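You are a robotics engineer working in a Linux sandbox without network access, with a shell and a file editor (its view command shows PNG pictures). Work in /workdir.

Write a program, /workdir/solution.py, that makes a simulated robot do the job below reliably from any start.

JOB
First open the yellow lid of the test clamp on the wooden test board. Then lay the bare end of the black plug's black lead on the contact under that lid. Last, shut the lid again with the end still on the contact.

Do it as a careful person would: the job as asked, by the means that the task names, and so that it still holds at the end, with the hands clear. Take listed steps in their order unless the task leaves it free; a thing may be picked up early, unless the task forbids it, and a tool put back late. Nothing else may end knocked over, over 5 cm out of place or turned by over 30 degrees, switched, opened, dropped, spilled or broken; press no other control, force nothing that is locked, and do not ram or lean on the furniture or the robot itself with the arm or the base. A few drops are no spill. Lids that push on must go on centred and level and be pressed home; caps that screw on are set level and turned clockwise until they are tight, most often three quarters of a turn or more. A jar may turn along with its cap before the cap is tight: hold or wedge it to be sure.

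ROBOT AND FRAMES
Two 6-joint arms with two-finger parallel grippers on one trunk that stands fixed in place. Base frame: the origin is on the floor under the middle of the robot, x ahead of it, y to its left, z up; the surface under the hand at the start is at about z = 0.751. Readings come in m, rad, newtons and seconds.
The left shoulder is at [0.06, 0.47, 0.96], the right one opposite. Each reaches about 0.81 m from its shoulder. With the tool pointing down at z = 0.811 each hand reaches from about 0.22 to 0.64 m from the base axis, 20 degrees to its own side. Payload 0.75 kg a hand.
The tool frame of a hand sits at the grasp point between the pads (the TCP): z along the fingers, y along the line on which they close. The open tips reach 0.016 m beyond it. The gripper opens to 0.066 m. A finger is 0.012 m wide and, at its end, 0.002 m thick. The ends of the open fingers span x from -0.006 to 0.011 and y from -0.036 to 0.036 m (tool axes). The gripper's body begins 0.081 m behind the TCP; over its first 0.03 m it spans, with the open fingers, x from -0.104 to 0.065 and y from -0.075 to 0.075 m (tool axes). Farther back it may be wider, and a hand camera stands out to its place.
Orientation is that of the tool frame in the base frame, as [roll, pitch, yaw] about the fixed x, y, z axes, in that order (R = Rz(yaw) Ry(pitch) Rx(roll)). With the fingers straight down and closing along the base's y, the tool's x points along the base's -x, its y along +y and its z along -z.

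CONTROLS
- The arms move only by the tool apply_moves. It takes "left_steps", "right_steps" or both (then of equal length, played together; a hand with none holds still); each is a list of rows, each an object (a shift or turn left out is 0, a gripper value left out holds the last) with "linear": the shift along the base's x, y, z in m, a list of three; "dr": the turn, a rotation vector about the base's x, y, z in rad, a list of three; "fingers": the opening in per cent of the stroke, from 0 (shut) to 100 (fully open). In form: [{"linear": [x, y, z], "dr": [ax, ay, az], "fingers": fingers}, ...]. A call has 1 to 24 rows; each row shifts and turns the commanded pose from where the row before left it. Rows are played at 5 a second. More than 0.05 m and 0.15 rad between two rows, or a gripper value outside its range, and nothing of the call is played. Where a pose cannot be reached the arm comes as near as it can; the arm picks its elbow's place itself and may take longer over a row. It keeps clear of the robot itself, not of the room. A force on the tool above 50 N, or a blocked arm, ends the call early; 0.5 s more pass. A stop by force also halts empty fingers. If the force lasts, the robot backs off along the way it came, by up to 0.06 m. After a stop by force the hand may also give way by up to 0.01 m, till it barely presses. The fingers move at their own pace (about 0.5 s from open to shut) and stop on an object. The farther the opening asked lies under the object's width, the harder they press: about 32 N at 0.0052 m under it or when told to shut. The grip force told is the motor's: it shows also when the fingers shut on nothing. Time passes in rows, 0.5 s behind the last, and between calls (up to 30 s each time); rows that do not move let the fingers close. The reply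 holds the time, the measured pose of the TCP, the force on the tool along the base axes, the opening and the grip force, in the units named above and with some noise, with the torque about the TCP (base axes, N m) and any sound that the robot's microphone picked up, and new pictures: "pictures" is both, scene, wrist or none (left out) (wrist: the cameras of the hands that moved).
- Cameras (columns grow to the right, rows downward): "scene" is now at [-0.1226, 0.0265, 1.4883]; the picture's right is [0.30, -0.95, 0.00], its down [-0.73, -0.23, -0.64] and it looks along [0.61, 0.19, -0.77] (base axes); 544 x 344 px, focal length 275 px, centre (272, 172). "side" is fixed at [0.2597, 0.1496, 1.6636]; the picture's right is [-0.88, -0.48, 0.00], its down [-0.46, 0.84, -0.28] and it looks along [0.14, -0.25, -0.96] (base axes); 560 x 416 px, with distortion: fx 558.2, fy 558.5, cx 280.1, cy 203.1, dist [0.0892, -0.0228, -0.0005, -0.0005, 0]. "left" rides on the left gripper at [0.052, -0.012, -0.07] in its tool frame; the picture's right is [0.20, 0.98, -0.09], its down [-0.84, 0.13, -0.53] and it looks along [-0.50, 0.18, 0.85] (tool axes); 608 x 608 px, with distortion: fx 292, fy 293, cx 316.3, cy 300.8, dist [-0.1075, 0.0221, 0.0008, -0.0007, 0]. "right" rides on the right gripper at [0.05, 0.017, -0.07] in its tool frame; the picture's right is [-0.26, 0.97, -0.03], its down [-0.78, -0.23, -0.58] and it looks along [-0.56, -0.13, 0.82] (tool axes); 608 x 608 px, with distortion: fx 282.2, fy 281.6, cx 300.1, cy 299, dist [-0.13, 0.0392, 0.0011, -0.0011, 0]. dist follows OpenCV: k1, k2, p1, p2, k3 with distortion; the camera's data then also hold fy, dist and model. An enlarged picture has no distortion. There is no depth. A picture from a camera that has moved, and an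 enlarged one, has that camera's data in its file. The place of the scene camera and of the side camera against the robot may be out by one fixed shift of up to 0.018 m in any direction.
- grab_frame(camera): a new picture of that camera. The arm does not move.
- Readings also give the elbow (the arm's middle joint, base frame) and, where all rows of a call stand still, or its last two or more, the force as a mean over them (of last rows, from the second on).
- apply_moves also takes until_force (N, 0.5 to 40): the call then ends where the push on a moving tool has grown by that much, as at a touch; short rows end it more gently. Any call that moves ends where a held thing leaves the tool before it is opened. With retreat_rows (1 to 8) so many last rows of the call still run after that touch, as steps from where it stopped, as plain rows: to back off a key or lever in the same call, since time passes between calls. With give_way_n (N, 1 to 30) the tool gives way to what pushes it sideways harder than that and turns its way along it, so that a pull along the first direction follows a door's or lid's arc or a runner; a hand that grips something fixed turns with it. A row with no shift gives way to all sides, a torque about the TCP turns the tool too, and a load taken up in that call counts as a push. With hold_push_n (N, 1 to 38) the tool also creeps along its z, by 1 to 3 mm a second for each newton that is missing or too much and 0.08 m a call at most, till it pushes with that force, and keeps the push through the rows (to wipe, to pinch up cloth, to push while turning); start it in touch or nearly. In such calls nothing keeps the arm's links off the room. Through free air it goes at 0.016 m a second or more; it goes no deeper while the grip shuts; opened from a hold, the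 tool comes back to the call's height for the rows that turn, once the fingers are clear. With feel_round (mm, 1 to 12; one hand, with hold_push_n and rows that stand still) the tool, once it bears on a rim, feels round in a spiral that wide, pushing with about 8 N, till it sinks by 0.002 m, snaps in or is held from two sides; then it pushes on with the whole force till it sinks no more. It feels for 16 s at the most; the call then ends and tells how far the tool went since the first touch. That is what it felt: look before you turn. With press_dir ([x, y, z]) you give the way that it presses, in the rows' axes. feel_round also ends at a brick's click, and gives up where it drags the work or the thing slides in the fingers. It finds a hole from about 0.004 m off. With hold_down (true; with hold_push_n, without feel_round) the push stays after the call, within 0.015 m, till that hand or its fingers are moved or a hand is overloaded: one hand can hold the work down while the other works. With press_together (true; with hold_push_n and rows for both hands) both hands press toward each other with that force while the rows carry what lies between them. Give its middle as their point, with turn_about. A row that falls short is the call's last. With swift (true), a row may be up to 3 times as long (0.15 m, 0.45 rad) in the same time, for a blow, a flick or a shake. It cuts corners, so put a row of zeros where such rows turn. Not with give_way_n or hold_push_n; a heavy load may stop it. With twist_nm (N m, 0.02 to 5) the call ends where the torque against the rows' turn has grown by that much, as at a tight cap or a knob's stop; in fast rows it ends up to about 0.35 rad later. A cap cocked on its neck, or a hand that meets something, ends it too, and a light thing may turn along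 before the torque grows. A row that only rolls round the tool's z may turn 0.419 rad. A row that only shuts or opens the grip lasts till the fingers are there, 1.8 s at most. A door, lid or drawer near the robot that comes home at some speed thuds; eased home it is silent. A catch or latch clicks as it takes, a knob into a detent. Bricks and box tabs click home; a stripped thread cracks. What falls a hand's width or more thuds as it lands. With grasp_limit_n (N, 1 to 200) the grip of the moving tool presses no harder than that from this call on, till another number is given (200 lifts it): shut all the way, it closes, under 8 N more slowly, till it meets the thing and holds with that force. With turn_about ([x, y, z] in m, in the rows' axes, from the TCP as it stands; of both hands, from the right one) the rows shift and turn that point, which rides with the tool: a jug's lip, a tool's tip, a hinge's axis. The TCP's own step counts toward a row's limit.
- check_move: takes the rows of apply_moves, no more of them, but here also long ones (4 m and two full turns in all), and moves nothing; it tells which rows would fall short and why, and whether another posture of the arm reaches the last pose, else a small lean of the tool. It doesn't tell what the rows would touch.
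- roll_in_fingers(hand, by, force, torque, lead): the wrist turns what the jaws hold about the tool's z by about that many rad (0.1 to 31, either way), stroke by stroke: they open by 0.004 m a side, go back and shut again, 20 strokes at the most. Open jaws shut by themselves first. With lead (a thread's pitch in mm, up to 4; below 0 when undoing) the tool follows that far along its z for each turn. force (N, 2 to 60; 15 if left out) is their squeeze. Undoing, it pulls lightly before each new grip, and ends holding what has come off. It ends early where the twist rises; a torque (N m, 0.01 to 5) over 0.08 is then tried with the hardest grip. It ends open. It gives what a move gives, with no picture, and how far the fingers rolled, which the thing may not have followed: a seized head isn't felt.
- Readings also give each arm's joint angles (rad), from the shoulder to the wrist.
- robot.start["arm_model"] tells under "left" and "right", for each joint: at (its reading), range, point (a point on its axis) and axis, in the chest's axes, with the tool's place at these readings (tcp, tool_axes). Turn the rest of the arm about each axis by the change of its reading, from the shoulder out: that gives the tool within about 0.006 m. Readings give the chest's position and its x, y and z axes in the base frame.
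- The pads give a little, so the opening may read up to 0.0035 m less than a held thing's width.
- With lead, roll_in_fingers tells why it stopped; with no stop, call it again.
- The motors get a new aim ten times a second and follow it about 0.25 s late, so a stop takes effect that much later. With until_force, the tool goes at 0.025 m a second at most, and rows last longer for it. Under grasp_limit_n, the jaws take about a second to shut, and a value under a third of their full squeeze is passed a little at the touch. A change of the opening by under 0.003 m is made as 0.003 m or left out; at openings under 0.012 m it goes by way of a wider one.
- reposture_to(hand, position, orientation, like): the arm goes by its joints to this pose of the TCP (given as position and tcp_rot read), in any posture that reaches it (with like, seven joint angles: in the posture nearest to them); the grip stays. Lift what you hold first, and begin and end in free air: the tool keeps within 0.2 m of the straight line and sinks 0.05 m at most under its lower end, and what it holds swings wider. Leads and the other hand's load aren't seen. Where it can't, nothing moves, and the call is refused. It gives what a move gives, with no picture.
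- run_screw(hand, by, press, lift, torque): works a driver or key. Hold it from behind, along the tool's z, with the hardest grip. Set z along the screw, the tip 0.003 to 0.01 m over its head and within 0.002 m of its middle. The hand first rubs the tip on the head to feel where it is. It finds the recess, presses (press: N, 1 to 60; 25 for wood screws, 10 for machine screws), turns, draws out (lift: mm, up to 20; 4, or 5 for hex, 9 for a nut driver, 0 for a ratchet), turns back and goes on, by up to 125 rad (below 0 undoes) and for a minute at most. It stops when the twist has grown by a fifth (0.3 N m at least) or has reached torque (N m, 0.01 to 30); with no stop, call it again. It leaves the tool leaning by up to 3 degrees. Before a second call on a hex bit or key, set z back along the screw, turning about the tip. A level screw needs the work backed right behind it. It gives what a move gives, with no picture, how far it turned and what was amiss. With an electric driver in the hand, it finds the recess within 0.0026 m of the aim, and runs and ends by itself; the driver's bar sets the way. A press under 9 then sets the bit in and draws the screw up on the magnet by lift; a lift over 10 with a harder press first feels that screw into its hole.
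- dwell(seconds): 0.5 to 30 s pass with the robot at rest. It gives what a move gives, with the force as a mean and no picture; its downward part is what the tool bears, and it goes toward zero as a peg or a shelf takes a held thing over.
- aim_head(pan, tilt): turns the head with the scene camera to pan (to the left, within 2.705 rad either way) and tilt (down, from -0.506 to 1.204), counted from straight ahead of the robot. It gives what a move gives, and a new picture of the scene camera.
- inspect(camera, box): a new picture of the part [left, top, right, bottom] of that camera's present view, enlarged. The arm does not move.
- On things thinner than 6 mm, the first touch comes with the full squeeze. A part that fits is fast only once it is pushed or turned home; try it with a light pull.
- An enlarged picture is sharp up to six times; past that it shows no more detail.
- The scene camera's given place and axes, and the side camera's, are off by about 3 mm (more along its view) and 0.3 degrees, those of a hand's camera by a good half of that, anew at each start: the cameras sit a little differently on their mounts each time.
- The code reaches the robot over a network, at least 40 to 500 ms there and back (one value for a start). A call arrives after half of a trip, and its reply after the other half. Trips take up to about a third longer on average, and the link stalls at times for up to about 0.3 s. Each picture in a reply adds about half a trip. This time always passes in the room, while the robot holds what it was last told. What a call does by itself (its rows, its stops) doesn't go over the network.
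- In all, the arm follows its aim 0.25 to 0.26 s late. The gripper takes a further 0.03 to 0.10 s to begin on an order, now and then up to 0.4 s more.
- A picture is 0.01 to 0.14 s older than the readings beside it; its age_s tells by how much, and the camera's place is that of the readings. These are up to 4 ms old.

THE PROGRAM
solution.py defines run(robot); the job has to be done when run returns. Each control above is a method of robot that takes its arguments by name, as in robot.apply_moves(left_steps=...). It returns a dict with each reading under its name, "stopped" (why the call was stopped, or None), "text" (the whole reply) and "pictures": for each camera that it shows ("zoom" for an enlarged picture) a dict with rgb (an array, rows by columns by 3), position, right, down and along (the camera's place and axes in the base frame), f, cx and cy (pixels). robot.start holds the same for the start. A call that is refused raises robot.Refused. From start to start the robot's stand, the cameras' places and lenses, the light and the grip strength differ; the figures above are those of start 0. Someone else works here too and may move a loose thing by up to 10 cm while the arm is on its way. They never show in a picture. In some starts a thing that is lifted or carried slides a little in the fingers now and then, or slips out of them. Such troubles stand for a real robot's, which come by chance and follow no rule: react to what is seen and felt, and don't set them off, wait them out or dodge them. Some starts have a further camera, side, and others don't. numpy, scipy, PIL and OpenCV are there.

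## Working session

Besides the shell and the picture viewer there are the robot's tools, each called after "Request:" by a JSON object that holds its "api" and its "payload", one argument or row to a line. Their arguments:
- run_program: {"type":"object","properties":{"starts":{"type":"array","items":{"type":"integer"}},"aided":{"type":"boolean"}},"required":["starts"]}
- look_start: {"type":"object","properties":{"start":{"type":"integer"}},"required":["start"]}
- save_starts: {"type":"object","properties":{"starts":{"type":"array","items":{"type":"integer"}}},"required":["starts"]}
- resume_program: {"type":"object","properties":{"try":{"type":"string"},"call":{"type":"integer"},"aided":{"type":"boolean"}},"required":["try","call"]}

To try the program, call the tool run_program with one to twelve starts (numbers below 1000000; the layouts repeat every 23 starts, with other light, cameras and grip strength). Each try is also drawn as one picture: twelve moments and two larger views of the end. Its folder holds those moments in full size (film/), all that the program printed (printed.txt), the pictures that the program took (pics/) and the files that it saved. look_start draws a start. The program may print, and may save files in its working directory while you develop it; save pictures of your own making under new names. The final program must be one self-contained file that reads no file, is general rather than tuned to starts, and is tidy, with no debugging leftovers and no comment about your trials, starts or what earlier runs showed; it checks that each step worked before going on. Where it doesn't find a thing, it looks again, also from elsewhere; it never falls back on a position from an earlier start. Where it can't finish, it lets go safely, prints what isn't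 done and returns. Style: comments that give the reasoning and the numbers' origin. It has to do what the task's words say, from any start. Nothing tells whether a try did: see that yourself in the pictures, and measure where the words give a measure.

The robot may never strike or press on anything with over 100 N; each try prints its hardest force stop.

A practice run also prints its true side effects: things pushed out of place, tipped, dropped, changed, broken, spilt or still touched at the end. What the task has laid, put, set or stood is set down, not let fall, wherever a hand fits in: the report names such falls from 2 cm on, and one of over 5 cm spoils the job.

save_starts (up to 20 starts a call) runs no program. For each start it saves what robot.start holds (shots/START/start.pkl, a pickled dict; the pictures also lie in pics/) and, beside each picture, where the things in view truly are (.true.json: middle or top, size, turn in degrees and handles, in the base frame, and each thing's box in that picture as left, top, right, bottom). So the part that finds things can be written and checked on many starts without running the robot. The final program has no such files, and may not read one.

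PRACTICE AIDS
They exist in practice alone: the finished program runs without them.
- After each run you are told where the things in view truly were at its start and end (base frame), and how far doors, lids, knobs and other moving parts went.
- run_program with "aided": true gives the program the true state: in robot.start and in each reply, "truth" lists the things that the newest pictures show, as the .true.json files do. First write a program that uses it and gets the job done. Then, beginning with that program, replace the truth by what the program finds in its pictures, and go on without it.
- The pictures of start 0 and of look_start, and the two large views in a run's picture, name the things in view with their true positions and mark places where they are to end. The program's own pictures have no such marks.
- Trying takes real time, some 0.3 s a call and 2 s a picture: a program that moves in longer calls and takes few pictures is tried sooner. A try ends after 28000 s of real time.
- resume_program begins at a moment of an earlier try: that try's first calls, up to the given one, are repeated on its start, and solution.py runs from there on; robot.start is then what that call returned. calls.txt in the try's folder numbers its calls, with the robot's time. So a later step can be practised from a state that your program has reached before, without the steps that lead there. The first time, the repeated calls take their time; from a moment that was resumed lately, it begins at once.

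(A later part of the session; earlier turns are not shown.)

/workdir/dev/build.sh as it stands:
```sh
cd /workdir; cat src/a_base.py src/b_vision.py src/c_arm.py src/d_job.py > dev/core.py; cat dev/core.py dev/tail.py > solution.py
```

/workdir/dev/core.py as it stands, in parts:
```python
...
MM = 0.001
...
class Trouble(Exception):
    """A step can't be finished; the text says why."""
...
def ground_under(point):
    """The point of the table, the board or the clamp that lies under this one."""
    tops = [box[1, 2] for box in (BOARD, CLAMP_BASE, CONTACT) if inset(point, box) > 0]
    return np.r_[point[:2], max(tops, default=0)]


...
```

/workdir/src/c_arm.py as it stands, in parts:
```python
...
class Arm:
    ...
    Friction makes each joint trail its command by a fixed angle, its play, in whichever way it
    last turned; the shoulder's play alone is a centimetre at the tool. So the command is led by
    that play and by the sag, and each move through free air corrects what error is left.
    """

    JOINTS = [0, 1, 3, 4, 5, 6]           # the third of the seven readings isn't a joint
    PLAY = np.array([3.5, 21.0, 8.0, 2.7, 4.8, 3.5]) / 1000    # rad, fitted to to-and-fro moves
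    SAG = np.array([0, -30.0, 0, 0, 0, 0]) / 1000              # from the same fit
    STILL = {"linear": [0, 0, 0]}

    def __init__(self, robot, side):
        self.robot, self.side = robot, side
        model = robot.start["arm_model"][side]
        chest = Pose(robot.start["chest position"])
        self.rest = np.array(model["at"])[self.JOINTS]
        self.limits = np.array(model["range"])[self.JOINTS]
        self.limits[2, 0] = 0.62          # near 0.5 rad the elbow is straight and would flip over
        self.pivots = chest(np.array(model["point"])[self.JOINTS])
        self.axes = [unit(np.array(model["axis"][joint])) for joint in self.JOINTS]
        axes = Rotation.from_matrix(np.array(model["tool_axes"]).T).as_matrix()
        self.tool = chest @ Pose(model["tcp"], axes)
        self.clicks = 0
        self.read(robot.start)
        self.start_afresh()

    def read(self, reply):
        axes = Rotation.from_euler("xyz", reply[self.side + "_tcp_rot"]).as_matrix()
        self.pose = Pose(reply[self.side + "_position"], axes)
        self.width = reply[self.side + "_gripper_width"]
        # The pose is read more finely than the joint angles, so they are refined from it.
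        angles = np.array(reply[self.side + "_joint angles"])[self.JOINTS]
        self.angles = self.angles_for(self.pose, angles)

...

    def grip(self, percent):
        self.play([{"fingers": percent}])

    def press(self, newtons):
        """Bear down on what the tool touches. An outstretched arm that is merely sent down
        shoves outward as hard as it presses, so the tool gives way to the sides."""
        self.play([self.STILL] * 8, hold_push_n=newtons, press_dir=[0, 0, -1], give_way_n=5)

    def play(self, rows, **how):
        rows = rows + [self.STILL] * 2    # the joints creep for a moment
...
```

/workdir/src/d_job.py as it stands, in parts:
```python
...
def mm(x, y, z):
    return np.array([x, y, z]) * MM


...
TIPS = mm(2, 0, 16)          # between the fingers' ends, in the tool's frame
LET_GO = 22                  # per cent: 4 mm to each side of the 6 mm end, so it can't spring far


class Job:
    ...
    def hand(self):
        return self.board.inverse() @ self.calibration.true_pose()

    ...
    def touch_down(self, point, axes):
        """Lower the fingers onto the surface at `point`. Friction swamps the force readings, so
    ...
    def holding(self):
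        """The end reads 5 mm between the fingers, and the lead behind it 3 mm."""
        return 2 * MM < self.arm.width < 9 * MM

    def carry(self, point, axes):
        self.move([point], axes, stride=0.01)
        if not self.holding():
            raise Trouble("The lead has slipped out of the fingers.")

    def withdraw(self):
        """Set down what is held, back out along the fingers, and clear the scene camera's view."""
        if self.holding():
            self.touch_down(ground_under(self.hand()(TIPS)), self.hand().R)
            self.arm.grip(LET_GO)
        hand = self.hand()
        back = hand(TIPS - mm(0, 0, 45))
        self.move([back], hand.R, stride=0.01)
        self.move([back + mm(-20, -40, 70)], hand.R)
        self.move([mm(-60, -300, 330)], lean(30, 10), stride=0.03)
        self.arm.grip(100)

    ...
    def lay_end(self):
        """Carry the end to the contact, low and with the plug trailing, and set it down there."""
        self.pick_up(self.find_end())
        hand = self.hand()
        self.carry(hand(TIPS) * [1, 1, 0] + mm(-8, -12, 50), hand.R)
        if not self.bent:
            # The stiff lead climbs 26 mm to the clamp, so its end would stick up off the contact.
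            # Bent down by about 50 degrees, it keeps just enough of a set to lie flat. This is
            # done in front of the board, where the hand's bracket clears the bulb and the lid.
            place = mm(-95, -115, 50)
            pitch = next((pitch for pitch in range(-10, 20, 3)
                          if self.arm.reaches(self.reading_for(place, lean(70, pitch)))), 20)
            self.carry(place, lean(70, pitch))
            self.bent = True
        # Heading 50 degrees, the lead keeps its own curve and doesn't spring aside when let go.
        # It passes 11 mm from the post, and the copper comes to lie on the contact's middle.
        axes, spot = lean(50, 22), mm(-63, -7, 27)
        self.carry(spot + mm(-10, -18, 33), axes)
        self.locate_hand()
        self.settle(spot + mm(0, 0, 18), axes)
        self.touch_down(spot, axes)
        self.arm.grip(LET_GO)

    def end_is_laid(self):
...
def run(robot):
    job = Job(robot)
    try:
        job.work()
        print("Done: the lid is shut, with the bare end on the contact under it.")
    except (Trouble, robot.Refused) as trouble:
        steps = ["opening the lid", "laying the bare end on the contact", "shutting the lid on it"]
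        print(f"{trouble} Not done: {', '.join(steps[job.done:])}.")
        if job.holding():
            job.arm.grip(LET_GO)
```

```bash
cd /workdir && python - <<'EOF'
import re
p='src/c_arm.py'; s=open(p).read()
s=s.replace('''        self.clicks = 0
        self.read(robot.start)''','''        self.clicks, self.shut = 0, False
        self.read(robot.start)''')
s=s.replace('''    def grip(self, percent):
        self.play([{"fingers": percent}])
''','''    def grip(self, percent):
        self.shut = percent == 0
        self.play([{"fingers": percent}])

    def let_go(self):
        """Open shut fingers by only 4.5 mm a side, so that a springy lead can't jump far."""
        if self.shut:
            self.grip(min(100 * (self.width + 9 * MM) / self.STROKE, 100))
''')
s=s.replace('''    STILL = {"linear": [0, 0, 0]}
''','''    STROKE = 66 * MM                      # of the gripper
    STILL = {"linear": [0, 0, 0]}
''')
open(p,'w').write(s)
p='src/d_job.py'; s=open(p).read()
s=s.replace('''LET_GO = 22                  # per cent: 4 mm to each side of the 6 mm end, so it can't spring far
''','')
s=s.replace('''        """The end reads 5 mm between the fingers, and the lead behind it 3 mm."""
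        return 2 * MM < self.arm.width < 9 * MM
''','''        """The end reads 5 to 6 mm between the fingers, the lead behind it 2.5, and nothing 0."""
        return self.arm.shut and self.arm.width > 1 * MM
''')
s=s.replace('''            self.touch_down(ground_under(self.hand()(TIPS)), self.hand().R)
            self.arm.grip(LET_GO)
        hand''','''            self.touch_down(ground_under(self.hand()(TIPS)), self.hand().R)
        self.arm.let_go()
        hand''')
s=s.replace('''        if not self.holding():
            raise Trouble("The fingers have missed the lead.")
''','''        if not self.holding() or self.arm.width > 9 * MM:
            self.arm.let_go()
            raise Trouble("The fingers have missed the lead, or caught something else with it.")
''')
s=s.replace('''        self.touch_down(spot, axes)
        self.arm.grip(LET_GO)
''','''        self.touch_down(spot, axes)
        self.arm.let_go()
''')
s=s.replace('''        if job.holding():
            job.arm.grip(LET_GO)
''','''        job.arm.let_go()
''')
open(p,'w').write(s)
EOF
grep -n "LET_GO" src/*.py dev/*.py; cat dev/hook.py; cat dev/tail.py; cat dev/build.sh; cat dev/sum.sh; cat dev/sum2.sh
```

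```text
dev/core.py:681:LET_GO = 22                  # per cent: 4 mm to each side of the 6 mm end, so it can't spring far
dev/core.py:820:            self.arm.grip(LET_GO)
dev/core.py:926:        self.arm.grip(LET_GO)
dev/core.py:1018:            job.arm.grip(LET_GO)


def hook(spy):
    state={'lay':1,'carry':0}
    lay0,carry0,touch0=Job.lay_end,Job.carry,Job.touch_down
    def drop(j):
        j.arm.grip(60);j.arm.play([j.arm.STILL]*3);j.arm.grip(0);spy.say('HOOK drop',state['lay'],spy.note())
    def lay_end(j):
        state['lay']+=1;state['carry']=0;lay0(j)
    def carry(j,point,axes):
        state['carry']+=1;n=state['lay'];last=point[1]>-0.04 and state['carry']>1
        if state['carry']==1: spy.say('HOOK held',spy.note().replace(' F[',' f['))
        pass
        if n==2 and state['carry']==2: carry0(j,point,axes);drop(j)
        if n==3 and last: point=point+mm(-8,-38,-4);carry0(j,point,axes);drop(j)
        if n==4 and last: point=point+mm(-6,-12,0);carry0(j,point,axes);drop(j)
        carry0(j,point,axes)
    def touch_down(j,point,axes):
        if state['lay']==5 and j.holding(): point=point+mm(8,14,0)
        touch0(j,point,axes)
    Job.lay_end,Job.carry,Job.touch_down=lay_end,carry,touch_down


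class Spy:
    def __init__(s,robot):
        s.robot=robot;s.start=robot.start;s.Refused=robot.Refused;s.log=[('start',{},{k:v for k,v in robot.start.items() if k!='pictures'})];s.T={};s.B=None;s.out=[];s.F=0;s.see(robot.start)
    def see(s,r):
        if 'right_force' in r: s.r=r;s.F=max(s.F,np.linalg.norm(r['right_force']))
        if r.get('heard'): s.say('heard',r['heard'])
        if r.get('stopped'): s.say('STOP',r['stopped'])
        for t in r.get('truth') or []: s.T[t['name']]=t
        if s.B is None and 'test clamp contact' in s.T: s.B=Pose(np.array(s.T['test clamp lid']['pivot'])-HINGE,about(Z,s.T['test clamp contact']['yaw']+90)).inverse()
    def say(s,*a): s.out.append('#%d '%(len(s.log)-1)+' '.join(map(str,a)))
    def note(s):
        o='w%.1f F%s'%(s.r['right_gripper_width']*1000,np.round(s.r['right_force']).astype(int))
        if s.B and 'black lead end' in s.T:
            e=s.T['black lead end']
            o+=' lid %s end %s %d %s'%(s.T['test clamp lid']['now'],(s.B(e['centre'])*1000).round().astype(int),e['yaw']+heading(s.B.R[:,0]),e['tilt'])
            if 'black plug lead' in s.T:
                c=np.array(s.T['black plug lead']['corners']);c=c[np.argmin(np.linalg.norm(c-e['centre'],axis=1))];o+=' rear %d'%round(s.B(c)[2]*1000)
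        return o
    def __getattr__(s,n):
        def f(**k):
            r=getattr(s.robot,n)(**k);s.log.append((n,k,r));s.see(r);return r
        return f
_run=run
def run(robot):
    import pickle
    spy=Spy(robot);G=globals();counts=[]
    def P(e): return e and '%s %d'%((e.p/MM).round(),heading(e.R[:,0]))
    def wrap(o,n,fmt,loud=False):
        f=o[n] if o is G else getattr(o,n)
        def g(*a,**k):
            r=f(*a,**k);t=fmt(r,*a);spy.say(n,t)
            if loud: print(spy.out[-1])
            return r
        o.__setitem__(n,g) if o is G else setattr(o,n,g)
    wrap(Job,'move',lambda r,j,p,*a:'%s off %s %s'%((p[-1]/MM).round(),(r/MM).round(1),spy.note()))
    wrap(Arm,'grip',lambda r,*a:spy.note())
    wrap(Arm,'press',lambda r,a,n:'%s %s'%(n,spy.note()))
    wrap(Job,'locate_hand',lambda r,j:'%s z %s'%((j.calibration.sightings[-1][1][:3]/MM).round(1),np.degrees(j.calibration.zeroes).round(1)))
    l0=Calibration.learn
    def learn(c,true):
        w=c.true_pose().way_to(true);surprise.append('%.0f/%.0f'%(np.linalg.norm(w[:3])/MM,np.degrees(np.linalg.norm(w[3:]))));l0(c,true)
    Calibration.learn=learn;surprise=[]
    wrap(G,'locate_camera',lambda r,*a:counts.append(r) or r)
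    wrap(G,'lid_angle',lambda r,*a:'%.1f %.2f'%r)
    wrap(G,'follow_line',lambda r,*a:'%s %.2f'%(r[0][[0,-1]].round().tolist(),r[1]))
    for n in('find_bare_end','end_on_contact'): wrap(G,n,lambda r,*a:P(r))
    for n in('lid_is_open','end_is_laid','lid_is_shut','lead_has_stayed'): wrap(Job,n,lambda r,j:'%s lid %s %s'%(r,j.lid,spy.note()))
    fol=[];f0=Arm.follow
    def follow(a,poses,stride,touching=False):
        f0(a,poses,stride,touching)
        if a.side=='right': fol.append((len(spy.log)-1,a.command.p,a.command.R,a.angles.copy(),a.lead.copy(),a.wanted.copy(),touching))
    Arm.follow=follow
    if 'hook' in G: hook(spy)
    try: _run(spy)
    finally:
        spy.say('counts',*counts,'surprise',*surprise,'Fmax %d'%spy.F)
        open('dbg.txt','w').write('\n'.join(spy.out)+'\n');pickle.dump(spy.log,open('log.pkl','wb'));pickle.dump(fol,open('fol.pkl','wb'))
cd /workdir; cat src/a_base.py src/b_vision.py src/c_arm.py src/d_job.py > dev/core.py; cat dev/core.py dev/tail.py > solution.py
for d in runs/$1_start*; do echo "== $d"; grep -E 'STOP|heard|lid_is_open True|end_is_laid|lead_has|counts|None|is_shut False lid [0-9][.]|HOOK' $d/dbg.txt | grep -v 'end_on_contact None' | sed -E 's/ w[0-9.]+ F\[[^]]*\]//; s/ +/ /g; s/(lid_is_open.*) end \[.*/\1/' | cut -c1-140 | tr '\n' ';'; grep -E ' press ' $d/dbg.txt | tail -2 | head -1 | sed -E 's/ lid.*//'; echo; done | grep -v '^$'
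for d in runs/$1_start*; do echo "== $d"; grep -E 'STOP|heard|end_is_laid|lead_has|find_bare|end_on_contact \[|HOOK' $d/dbg.txt | sed -E 's/ w[0-9.]+ F\[[^]]*\]//; s/ f\[[^]]*\]//; s/ lid [-0-9.]+//g; s/ +/ /g; s/\[ /[/; s/\.([] ])/\1/g; s/find_bare_end/bare/; s/end_on_contact/onc/; s/end_is_laid/laid/; s/HOOK //' | cut -c1-170 | tr '\n' ';'; echo; done
```

```bash
cd /workdir && python - <<'EOF'
p='src/a_base.py'; s=open(p).read()
doc='''"""Open the test clamp's lid, lay the black lead's bare end on its contact, and shut the lid.

The scene camera finds the board by its corner screws, and then serves as the ruler for all else.
The arm's readings can be centimetres off, so before each fine move the hand's camera is matched
to the scene camera's picture, which tells where the hand truly is. The right hand does all three
steps. After each it withdraws, and the step is repeated unless a new picture shows it done.
"""

'''
if not s.startswith('"""'): s=doc+s
open(p,'w').write(s)
EOF
sh dev/build.sh; python -c "import solution"; awk 'length>100' dev/core.py; python -m pyflakes dev/core.py 2>&1 | head
```

```text
python3.13: No module named pyflakes
```

Request:
{"api": "run_program", "payload": {
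  "starts": [230,231,232,233,234,235,236,237,238,239,240,241]
}}

```text
start 230: the program ran to its end; ended at 169 s after 76 calls; force stops 0; side effects: none; picture: runs/022_start230/film.png
truly, at the start (base frame, m): test clamp lid middle [0.462, -0.013, 0.797], turned to 12.8 degrees (shut 0.0, open 100.0); black lead end middle [0.583, -0.134, 0.752], turned 26.0 degrees; test clamp contact top [0.447, -0.014, 0.778], turned -84.0 degrees; blackened bulb middle [0.453, 0.097, 0.84], turned -84.0 degrees; breaker switch middle [0.429, 0.265, 0.82], turned to -28.0 degrees (shut -28.0, open 28.0); white lead end middle [0.436, 0.373, 0.752], turned -92.0 degrees; black plug lead middle [0.511, -0.224, 0.754]; white plug middle [0.376, 0.41, 0.758], turned -174.0 degrees; black plug middle [0.488, -0.353, 0.758], turned -174.0 degrees; white plug lead middle [0.41, 0.487, 0.753]
truly, at the end (base frame, m): test clamp lid middle [0.459, -0.013, 0.787], turned to 0.0 degrees (shut 0.0, open 100.0); black lead end middle [0.44, -0.014, 0.779], turned 55.0 degrees; test clamp contact top [0.447, -0.014, 0.778], turned -84.0 degrees; black plug middle [0.453, -0.253, 0.758], turned -156.0 degrees; breaker switch middle [0.429, 0.265, 0.82], turned to -28.0 degrees (shut -28.0, open 28.0); black plug lead middle [0.421, -0.125, 0.764]; white plug middle [0.376, 0.41, 0.758], turned -174.0 degrees; white lead end middle [0.436, 0.373, 0.752], turned -92.0 degrees; white plug lead middle [0.41, 0.487, 0.753]; blackened bulb middle [0.453, 0.097, 0.84], turned -84.0 degrees
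truly, parts that move: test clamp lid turns from 0 (shut) to 100 (open) degrees: 12.8 at the start, 0 to 95.2 on the way, 0 at the end; breaker switch turns from -28 (shut) to 28 (open) degrees: -28 at the start, -28 to -28 on the way, -28 at the end
Done: the lid is shut, with the bare end on the contact under it.

start 231: the program ran to its end; ended at 147 s after 69 calls; force stops 0; side effects: none; picture: runs/022_start231/film.png
truly, at the start (base frame, m): test clamp lid middle [0.46, 0.04, 0.798], turned to 14.6 degrees (shut 0.0, open 100.0); black lead end middle [0.581, -0.082, 0.753], turned 26.0 degrees; test clamp contact top [0.444, 0.039, 0.778], turned -84.0 degrees; blackened bulb middle [0.451, 0.15, 0.84], turned -84.0 degrees; breaker switch middle [0.427, 0.318, 0.82], turned to -28.0 degrees (shut -28.0, open 28.0); white lead end middle [0.435, 0.426, 0.753], turned -92.0 degrees; white plug middle [0.375, 0.463, 0.758], turned -174.0 degrees; black plug lead middle [0.508, -0.172, 0.754]; black plug middle [0.484, -0.3, 0.758], turned -174.0 degrees; white plug lead middle [0.409, 0.54, 0.754]
truly, at the end (base frame, m): test clamp lid middle [0.457, 0.04, 0.788], turned to 0.6 degrees (shut 0.0, open 100.0); black lead end middle [0.441, 0.041, 0.78], turned 54.0 degrees; test clamp contact top [0.444, 0.039, 0.778], turned -84.0 degrees; black plug middle [0.451, -0.198, 0.758], turned -156.0 degrees; breaker switch middle [0.427, 0.318, 0.82], turned to -28.0 degrees (shut -28.0, open 28.0); black plug lead middle [0.42, -0.071, 0.764]; blackened bulb middle [0.451, 0.15, 0.84], turned -84.0 degrees; white plug middle [0.375, 0.463, 0.758], turned -174.0 degrees; white lead end middle [0.435, 0.426, 0.753],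 turned -92.0 degrees; white plug lead middle [0.409, 0.54, 0.754]
truly, parts that move: test clamp lid turns from 0 (shut) to 100 (open) degrees: 14.6 at the start, 0.1 to 97.1 on the way, 0.6 at the end; breaker switch turns from -28 (shut) to 28 (open) degrees: -28 at the start, -28 to -28 on the way, -28 at the end
Done: the lid is shut, with the bare end on the contact under it.

start 232: the program ran to its end; ended at 149 s after 72 calls; force stops 0; side effects: none; picture: runs/022_start232/film.png
truly, at the start (base frame, m): test clamp lid middle [0.423, -0.024, 0.791], turned to 18.6 degrees (shut 0.0, open 100.0); black lead end middle [0.532, -0.155, 0.743], turned 22.0 degrees; test clamp contact top [0.405, -0.024, 0.768], turned -89.0 degrees; blackened bulb middle [0.42, 0.086, 0.83], turned -89.0 degrees; black plug lead middle [0.454, -0.239, 0.744]; breaker switch middle [0.409, 0.256, 0.811], turned to -28.0 degrees (shut -28.0, open 28.0); black plug middle [0.42, -0.365, 0.748], turned -179.0 degrees
truly, at the end (base frame, m): test clamp lid middle [0.418, -0.024, 0.778], turned to 0.1 degrees (shut 0.0, open 100.0); black lead end middle [0.397, -0.025, 0.77], turned 49.0 degrees; test clamp contact top [0.405, -0.024, 0.768], turned -89.0 degrees; black plug middle [0.392, -0.264, 0.748], turned -157.0 degrees; breaker switch middle [0.409, 0.256, 0.811], turned to -28.0 degrees (shut -28.0, open 28.0); black plug lead middle [0.368, -0.135, 0.755]; white plug middle [0.368, 0.404, 0.748], turned -179.0 degrees; white lead end middle [0.425, 0.362, 0.743], turned -97.0 degrees; white plug lead middle [0.408, 0.478, 0.744]; blackened bulb middle [0.42, 0.086, 0.83], turned -89.0 degrees
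truly, parts that move: test clamp lid turns from 0 (shut) to 100 (open) degrees: 18.6 at the start, 0.1 to 95.4 on the way, 0.1 at the end; breaker switch turns from -28 (shut) to 28 (open) degrees: -28 at the start, -28 to -28 on the way, -28 at the end
Done: the lid is shut, with the bare end on the contact under it.

start 233: the program ran to its end; ended at 174 s after 73 calls; force stops 0; side effects: none; picture: runs/022_start233/film.png
truly, at the start (base frame, m): test clamp lid middle [0.457, 0.032, 0.795], turned to -0.0 degrees (shut 0.0, open 100.0); black lead end middle [0.584, -0.087, 0.76], turned 27.0 degrees; test clamp contact top [0.445, 0.03, 0.785], turned -83.0 degrees; blackened bulb middle [0.448, 0.142, 0.847], turned -83.0 degrees; breaker switch middle [0.42, 0.31, 0.828], turned to -28.0 degrees (shut -28.0, open 28.0); black plug lead middle [0.514, -0.178, 0.761]; black plug middle [0.493, -0.307, 0.765], turned -173.0 degrees; white lead end middle [0.425, 0.417, 0.76], turned -91.0 degrees; white plug middle [0.365, 0.453, 0.765], turned -173.0 degrees
truly, at the end (base frame, m): test clamp lid middle [0.457, 0.032, 0.795], turned to 0.0 degrees (shut 0.0, open 100.0); black lead end middle [0.442, 0.029, 0.787], turned 54.0 degrees; test clamp contact top [0.445, 0.03, 0.785], turned -83.0 degrees; breaker switch middle [0.42, 0.31, 0.828], turned to -28.0 degrees (shut -28.0, open 28.0); black plug middle [0.456, -0.208, 0.765], turned -151.0 degrees; black plug lead middle [0.421, -0.082, 0.772]; white plug middle [0.365, 0.453, 0.765], turned -173.0 degrees; blackened bulb middle [0.448, 0.142, 0.847], turned -83.0 degrees; white lead end middle [0.425, 0.417, 0.76], turned -91.0 degrees; white plug lead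 middle [0.396, 0.531, 0.761]
truly, parts that move: test clamp lid turns from 0 (shut) to 100 (open) degrees: -0 at the start, -0 to 97.1 on the way, 0 at the end; breaker switch turns from -28 (shut) to 28 (open) degrees: -28 at the start, -28 to -28 on the way, -28 at the end
Done: the lid is shut, with the bare end on the contact under it.

start 234: the program ran to its end; ended at 178 s after 72 calls; force stops 0; side effects: none; picture: runs/022_start234/film.png
truly, at the start (base frame, m): test clamp lid middle [0.414, -0.018, 0.794], turned to -0.0 degrees (shut 0.0, open 100.0); black lead end middle [0.523, -0.153, 0.759], turned 19.0 degrees; test clamp contact top [0.401, -0.017, 0.784], turned -91.0 degrees; blackened bulb middle [0.42, 0.092, 0.846], turned -91.0 degrees; breaker switch middle [0.416, 0.262, 0.827], turned to -28.0 degrees (shut -28.0, open 28.0); black plug lead middle [0.441, -0.233, 0.76]; black plug middle [0.402, -0.359, 0.764], turned 179.0 degrees; white lead end middle [0.436, 0.368, 0.759], turned -99.0 degrees
truly, at the end (base frame, m): test clamp lid middle [0.414, -0.018, 0.794], turned to 0.1 degrees (shut 0.0, open 100.0); black lead end middle [0.395, -0.018, 0.786], turned 48.0 degrees; test clamp contact top [0.401, -0.017, 0.784], turned -91.0 degrees; black plug middle [0.381, -0.257, 0.764], turned -161.0 degrees; breaker switch middle [0.416, 0.262, 0.827], turned to -28.0 degrees (shut -28.0, open 28.0); black plug lead middle [0.363, -0.127, 0.771]; white plug middle [0.38, 0.412, 0.764], turned 179.0 degrees; white lead end middle [0.436, 0.368, 0.759], turned -99.0 degrees; blackened bulb middle [0.42, 0.092, 0.846], turned -91.0 degrees; white plug lead middle [0.423, 0.485, 0.76]
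truly, parts that move: test clamp lid turns from 0 (shut) to 100 (open) degrees: -0 at the start, -0 to 95.9 on the way, 0.1 at the end; breaker switch turns from -28 (shut) to 28 (open) degrees: -28 at the start, -28 to -28 on the way, -28 at the end
Done: the lid is shut, with the bare end on the contact under it.

start 235: the program ran to its end; ended at 162 s after 74 calls; force stops 0; side effects: none; picture: runs/022_start235/film.png
truly, at the start (base frame, m): test clamp lid middle [0.513, -0.06, 0.794], turned to 13.7 degrees (shut 0.0, open 100.0); black lead end middle [0.623, -0.191, 0.749], turned 21.0 degrees; test clamp contact top [0.497, -0.061, 0.775], turned -89.0 degrees; blackened bulb middle [0.512, 0.05, 0.837], turned -89.0 degrees; breaker switch middle [0.502, 0.22, 0.817], turned to -28.0 degrees (shut -28.0, open 28.0); white lead end middle [0.518, 0.326, 0.749], turned -97.0 degrees; white plug middle [0.461, 0.368, 0.755], turned -179.0 degrees; black plug lead middle [0.544, -0.275, 0.751]; black plug middle [0.511, -0.401, 0.755], turned -179.0 degrees; white plug lead middle [0.501, 0.442, 0.75]
truly, at the end (base frame, m): test clamp lid middle [0.51, -0.06, 0.784], turned to 0.1 degrees (shut 0.0, open 100.0); black lead end middle [0.492, -0.065, 0.776], turned 47.0 degrees; test clamp contact top [0.497, -0.061, 0.775], turned -89.0 degrees; black plug middle [0.487, -0.3, 0.755], turned -154.0 degrees; black plug lead middle [0.461, -0.173, 0.761]; breaker switch middle [0.502, 0.22, 0.817], turned to -28.0 degrees (shut -28.0, open 28.0); white plug middle [0.461, 0.368, 0.755], turned -179.0 degrees
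truly, parts that move: test clamp lid turns from 0 (shut) to 100 (open) degrees: 13.7 at the start, 0.1 to 97.7 on the way, 0.1 at the end; breaker switch turns from -28 (shut) to 28 (open) degrees: -28 at the start, -28 to -28 on the way, -28 at the end
Done: the lid is shut, with the bare end on the contact under it.

start 236: the program ran to its end; ended at 170 s after 70 calls; force stops 0; side effects: none; picture: runs/022_start236/film.png
truly, at the start (base frame, m): test clamp lid middle [0.421, -0.035, 0.803], turned to 18.6 degrees (shut 0.0, open 100.0); black lead end middle [0.515, -0.177, 0.755], turned 15.0 degrees; test clamp contact top [0.404, -0.033, 0.78], turned -95.0 degrees; blackened bulb middle [0.431, 0.075, 0.842], turned -95.0 degrees; breaker switch middle [0.44, 0.245, 0.822], turned to -28.0 degrees (shut -28.0, open 28.0); black plug lead middle [0.428, -0.251, 0.756]; black plug middle [0.38, -0.373, 0.76], turned 175.0 degrees; white lead end middle [0.468, 0.349, 0.755], turned -103.0 degrees; white plug middle [0.416, 0.397, 0.76], turned 175.0 degrees
truly, at the end (base frame, m): test clamp lid middle [0.417, -0.034, 0.79], turned to 0.0 degrees (shut 0.0, open 100.0); black lead end middle [0.401, -0.034, 0.781], turned 43.0 degrees; test clamp contact top [0.404, -0.033, 0.78], turned -95.0 degrees; black plug middle [0.367, -0.27, 0.76], turned -163.0 degrees; breaker switch middle [0.44, 0.245, 0.822], turned to -28.0 degrees (shut -28.0, open 28.0); black plug lead middle [0.358, -0.139, 0.766]; white plug middle [0.416, 0.397, 0.76], turned 175.0 degrees; white lead end middle [0.468, 0.349, 0.755], turned -103.0 degrees; blackened bulb middle [0.431, 0.075, 0.842], turned -95.0 degrees; white plug lead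 middle [0.464, 0.466, 0.755]
truly, parts that move: test clamp lid turns from 0 (shut) to 100 (open) degrees: 18.6 at the start, 0 to 95.7 on the way, 0 at the end; breaker switch turns from -28 (shut) to 28 (open) degrees: -28 at the start, -28 to -28 on the way, -28 at the end
Done: the lid is shut, with the bare end on the contact under it.

start 237: the program ran to its end; ended at 147 s after 72 calls; force stops 0; side effects: none; picture: runs/022_start237/film.png
truly, at the start (base frame, m): test clamp lid middle [0.5, -0.06, 0.79], turned to 16.0 degrees (shut 0.0, open 100.0); black lead end middle [0.604, -0.196, 0.744], turned 19.0 degrees; test clamp contact top [0.484, -0.06, 0.769], turned -92.0 degrees; blackened bulb middle [0.504, 0.05, 0.831], turned -92.0 degrees; black plug lead middle [0.521, -0.276, 0.745]; black plug middle [0.481, -0.401, 0.749], turned 178.0 degrees; breaker switch middle [0.501, 0.22, 0.811], turned to -28.0 degrees (shut -28.0, open 28.0)
truly, at the end (base frame, m): test clamp lid middle [0.496, -0.06, 0.779], turned to 0.1 degrees (shut 0.0, open 100.0); black lead end middle [0.477, -0.061, 0.771], turned 45.0 degrees; test clamp contact top [0.484, -0.06, 0.769], turned -92.0 degrees; black plug middle [0.461, -0.297, 0.749], turned -158.0 degrees; black plug lead middle [0.441, -0.167, 0.756]; breaker switch middle [0.501, 0.22, 0.811], turned to -28.0 degrees (shut -28.0, open 28.0); white plug middle [0.468, 0.37, 0.749], turned 178.0 degrees
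truly, parts that move: test clamp lid turns from 0 (shut) to 100 (open) degrees: 16 at the start, 0.1 to 96 on the way, 0.1 at the end; breaker switch turns from -28 (shut) to 28 (open) degrees: -28 at the start, -28 to -28 on the way, -28 at the end
Done: the lid is shut, with the bare end on the contact under it.

start 238: the program ran to its end; ended at 158 s after 74 calls; force stops 0; side effects: none; picture: runs/022_start238/film.png
truly, at the start (base frame, m): test clamp lid middle [0.449, -0.011, 0.783], turned to -0.0 degrees (shut 0.0, open 100.0); black lead end middle [0.56, -0.144, 0.748], turned 20.0 degrees; test clamp contact top [0.436, -0.011, 0.773], turned -90.0 degrees; blackened bulb middle [0.454, 0.099, 0.835], turned -90.0 degrees; breaker switch middle [0.448, 0.269, 0.815], turned to -28.0 degrees (shut -28.0, open 28.0); black plug lead middle [0.479, -0.226, 0.749]; black plug middle [0.442, -0.352, 0.753], turned 180.0 degrees; white lead end middle [0.466, 0.375, 0.748], turned -98.0 degrees; white plug middle [0.41, 0.418, 0.753], turned 180.0 degrees
truly, at the end (base frame, m): test clamp lid middle [0.449, -0.011, 0.783], turned to 0.0 degrees (shut 0.0, open 100.0); black lead end middle [0.429, -0.015, 0.775], turned 46.0 degrees; test clamp contact top [0.436, -0.011, 0.773], turned -90.0 degrees; black plug middle [0.419, -0.25, 0.753], turned -155.0 degrees; breaker switch middle [0.448, 0.269, 0.815], turned to -28.0 degrees (shut -28.0, open 28.0); black plug lead middle [0.395, -0.123, 0.76]; white plug middle [0.41, 0.418, 0.753], turned 180.0 degrees; white lead end middle [0.466, 0.375, 0.748], turned -98.0 degrees; blackened bulb middle [0.454, 0.099, 0.835], turned -90.0 degrees; white plug lead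 middle [0.451, 0.492, 0.749]
truly, parts that move: test clamp lid turns from 0 (shut) to 100 (open) degrees: -0 at the start, -0 to 95.8 on the way, 0 at the end; breaker switch turns from -28 (shut) to 28 (open) degrees: -28 at the start, -28 to -28 on the way, -28 at the end
Done: the lid is shut, with the bare end on the contact under it.

start 239: the program ran to its end; ended at 167 s after 79 calls; force stops 0; side effects: none; picture: runs/022_start239/film.png
truly, at the start (base frame, m): test clamp lid middle [0.475, -0.089, 0.786], turned to -0.0 degrees (shut 0.0, open 100.0); black lead end middle [0.578, -0.229, 0.751], turned 17.0 degrees; test clamp contact top [0.462, -0.088, 0.776], turned -93.0 degrees; blackened bulb middle [0.486, 0.02, 0.838], turned -93.0 degrees; breaker switch middle [0.489, 0.191, 0.818], turned to -28.0 degrees (shut -28.0, open 28.0); black plug lead middle [0.493, -0.306, 0.752]; black plug middle [0.449, -0.429, 0.756], turned 177.0 degrees; white lead end middle [0.514, 0.295, 0.751], turned -101.0 degrees; white plug middle [0.46, 0.342, 0.756], turned 177.0 degrees
truly, at the end (base frame, m): test clamp lid middle [0.475, -0.089, 0.786], turned to 0.1 degrees (shut 0.0, open 100.0); black lead end middle [0.454, -0.091, 0.778], turned 44.0 degrees; test clamp contact top [0.462, -0.088, 0.776], turned -93.0 degrees; black plug middle [0.432, -0.326, 0.756], turned -158.0 degrees; black plug lead middle [0.415, -0.197, 0.763]; breaker switch middle [0.489, 0.191, 0.818], turned to -28.0 degrees (shut -28.0, open 28.0); white plug middle [0.46, 0.342, 0.756], turned 177.0 degrees; white plug lead middle [0.506, 0.412, 0.752]
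truly, parts that move: test clamp lid turns from 0 (shut) to 100 (open) degrees: -0 at the start, -0 to 95.9 on the way, 0.1 at the end; breaker switch turns from -28 (shut) to 28 (open) degrees: -28 at the start, -28 to -28 on the way, -28 at the end
Done: the lid is shut, with the bare end on the contact under it.

start 240: the program ran to its end; ended at 150 s after 72 calls; force stops 0; side effects: none; picture: runs/022_start240/film.png
truly, at the start (base frame, m): test clamp lid middle [0.469, -0.042, 0.784], turned to -0.0 degrees (shut 0.0, open 100.0); black lead end middle [0.569, -0.184, 0.749], turned 15.0 degrees; test clamp contact top [0.457, -0.041, 0.774], turned -95.0 degrees; blackened bulb middle [0.483, 0.068, 0.836], turned -95.0 degrees; breaker switch middle [0.491, 0.238, 0.816], turned to -28.0 degrees (shut -28.0, open 28.0); black plug lead middle [0.481, -0.259, 0.75]; black plug middle [0.434, -0.381, 0.754], turned 175.0 degrees; white lead end middle [0.518, 0.342, 0.749], turned -103.0 degrees; white plug middle [0.466, 0.389, 0.754], turned 175.0 degrees
truly, at the end (base frame, m): test clamp lid middle [0.469, -0.042, 0.784], turned to 0.1 degrees (shut 0.0, open 100.0); black lead end middle [0.45, -0.041, 0.776], turned 42.0 degrees; test clamp contact top [0.457, -0.041, 0.774], turned -95.0 degrees; black plug middle [0.419, -0.276, 0.754], turned -161.0 degrees; black plug lead middle [0.407, -0.146, 0.761]; breaker switch middle [0.491, 0.238, 0.816], turned to -28.0 degrees (shut -28.0, open 28.0); white plug middle [0.466, 0.389, 0.754], turned 175.0 degrees
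truly, parts that move: test clamp lid turns from 0 (shut) to 100 (open) degrees: -0 at the start, -0 to 95.1 on the way, 0.1 at the end; breaker switch turns from -28 (shut) to 28 (open) degrees: -28 at the start, -28 to -28 on the way, -28 at the end
Done: the lid is shut, with the bare end on the contact under it.

start 241: the program ran to its end; ended at 152 s after 72 calls; force stops 0; side effects: none; picture: runs/022_start241/film.png
truly, at the start (base frame, m): test clamp lid middle [0.448, -0.103, 0.791], turned to -0.0 degrees (shut 0.0, open 100.0); black lead end middle [0.544, -0.248, 0.756], turned 14.0 degrees; test clamp contact top [0.436, -0.101, 0.781], turned -96.0 degrees; black plug lead middle [0.454, -0.32, 0.757]; blackened bulb middle [0.465, 0.006, 0.843], turned -96.0 degrees; black plug middle [0.404, -0.441, 0.761], turned 174.0 degrees; breaker switch middle [0.477, 0.176, 0.823], turned to -28.0 degrees (shut -28.0, open 28.0); white lead end middle [0.507, 0.279, 0.756], turned -104.0 degrees; white plug middle [0.456, 0.328, 0.761], turned 174.0 degrees
truly, at the end (base frame, m): test clamp lid middle [0.448, -0.103, 0.791], turned to 0.0 degrees (shut 0.0, open 100.0); black lead end middle [0.428, -0.1, 0.783], turned 41.0 degrees; test clamp contact top [0.436, -0.101, 0.781], turned -96.0 degrees; black plug middle [0.392, -0.334, 0.761], turned -162.0 degrees; black plug lead middle [0.383, -0.204, 0.768]; white plug middle [0.456, 0.328, 0.761], turned 174.0 degrees; breaker switch middle [0.477, 0.176, 0.823], turned to -28.0 degrees (shut -28.0, open 28.0); white plug lead middle [0.505, 0.396, 0.757]
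truly, parts that move: test clamp lid turns from 0 (shut) to 100 (open) degrees: -0 at the start, -0 to 96.6 on the way, 0 at the end; breaker switch turns from -28 (shut) to 28 (open) degrees: -28 at the start, -28 to -28 on the way, -28 at the end
Done: the lid is shut, with the bare end on the contact under it.
```

```bash
cd /workdir && sh dev/sum.sh 022
```

```text
== runs/022_start230
#23 lid_is_open True lid 92.5;#52 end_is_laid True lid 92.5;#68 heard click;#76 lead_has_stayed True lid 0.0;#76 counts 349 392 173 122 387 334 surprise 22/2 0/0 6/1 1/0 2/0 3/1 Fmax 38;#68 press 26 w63.9 F[-12 -16  33]
== runs/022_start231
#22 lid_is_open True lid 93.5;#51 end_is_laid True lid 93.5;#61 heard click;#69 lead_has_stayed True lid 1.5;#69 counts 327 337 163 143 324 302 surprise 15/6 1/0 5/0 2/0 3/0 3/0 Fmax 30;#61 press 8 w65.0 F[ -8 -12  13]
== runs/022_start232
#23 lid_is_open True lid 93.5;#52 end_is_laid True lid 93.5;#64 heard click;#72 lead_has_stayed True lid 1.5;#72 counts 280 334 128 110 260 313 surprise 19/4 1/0 6/1 1/0 3/1 4/1 Fmax 20;#64 press 8 w65.6 F[-6 -8 15]
== runs/022_start233
#24 lid_is_open True lid 96.0;#53 end_is_laid True lid 96.0;#65 heard click;#73 lead_has_stayed True lid 0.5;#73 counts 400 367 163 128 253 290 surprise 7/1 1/0 4/0 0/0 3/1 6/0 Fmax 30;#65 press 14 w64.7 F[ -5 -10  19]
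== runs/022_start234
#23 lid_is_open True lid 94.5;#52 end_is_laid True lid 94.5;#64 heard click;#72 lead_has_stayed True lid 1.0;#72 counts 300 360 134 114 336 287 surprise 11/5 1/0 3/1 1/0 2/1 2/1 Fmax 27;#64 press 8 w65.0 F[ 0 -5 13]
== runs/022_start235
#22 lid_is_open True lid 95.5;#53 end_is_laid True lid 95.5;#66 heard click;#74 lead_has_stayed True lid 1.0;#74 counts 361 358 143 126 330 304 surprise 12/2 0/0 5/0 1/0 5/1 3/0 Fmax 27;#66 press 8 w65.3 F[ 2 -2 11]
== runs/022_start236
#21 lid_is_open True lid 95.0;#50 end_is_laid True lid 95.0;#62 heard click;#70 lead_has_stayed True lid 0.5;#70 counts 307 310 104 105 303 286 surprise 9/3 0/0 2/1 1/0 3/0 3/0 Fmax 22;#62 press 14 w65.0 F[ -8 -11  19]
== runs/022_start237
#22 lid_is_open True lid 94.5;#52 end_is_laid True lid 94.5;#64 heard click;#72 lead_has_stayed True lid 1.0;#72 counts 340 352 153 125 289 280 surprise 26/7 1/0 2/0 0/0 2/1 3/0 Fmax 22;#64 press 8 w65.1 F[-4 -5 13]
== runs/022_start238
#24 lid_is_open True lid 94.5;#53 end_is_laid True lid 94.5;#66 heard click;#74 lead_has_stayed True lid 0.5;#74 counts 316 213 113 114 270 315 surprise 24/2 1/0 3/0 1/0 3/1 4/0 Fmax 36;#66 press 26 w63.8 F[ -8 -13  33]
== runs/022_start239
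#25 lid_is_open True lid 95.5;#57 end_is_laid True lid 95.0;#71 heard click;#79 lead_has_stayed True lid 0.5;#79 counts 400 432 162 136 372 335 surprise 9/3 1/0 2/1 0/0 2/0 3/1 Fmax 31;#71 press 20 w65.0 F[-11 -13  26]
== runs/022_start240
#23 lid_is_open True lid 93.0;#53 end_is_laid True lid 93.0;#64 heard click;#72 lead_has_stayed True lid 1.0;#72 counts 326 378 147 121 348 288 surprise 9/5 1/0 3/0 1/0 2/1 3/0 Fmax 23;#64 press 14 w64.7 F[-4 -8 15]
== runs/022_start241
#21 lid_is_open True lid 95.0;#50 end_is_laid True lid 95.0;#64 heard click;#72 lead_has_stayed True lid 1.0;#72 counts 309 367 132 107 317 291 surprise 18/3 1/0 3/1 1/0 2/0 4/0 Fmax 33;#64 press 20 w64.1 F[-12 -13  28]
```

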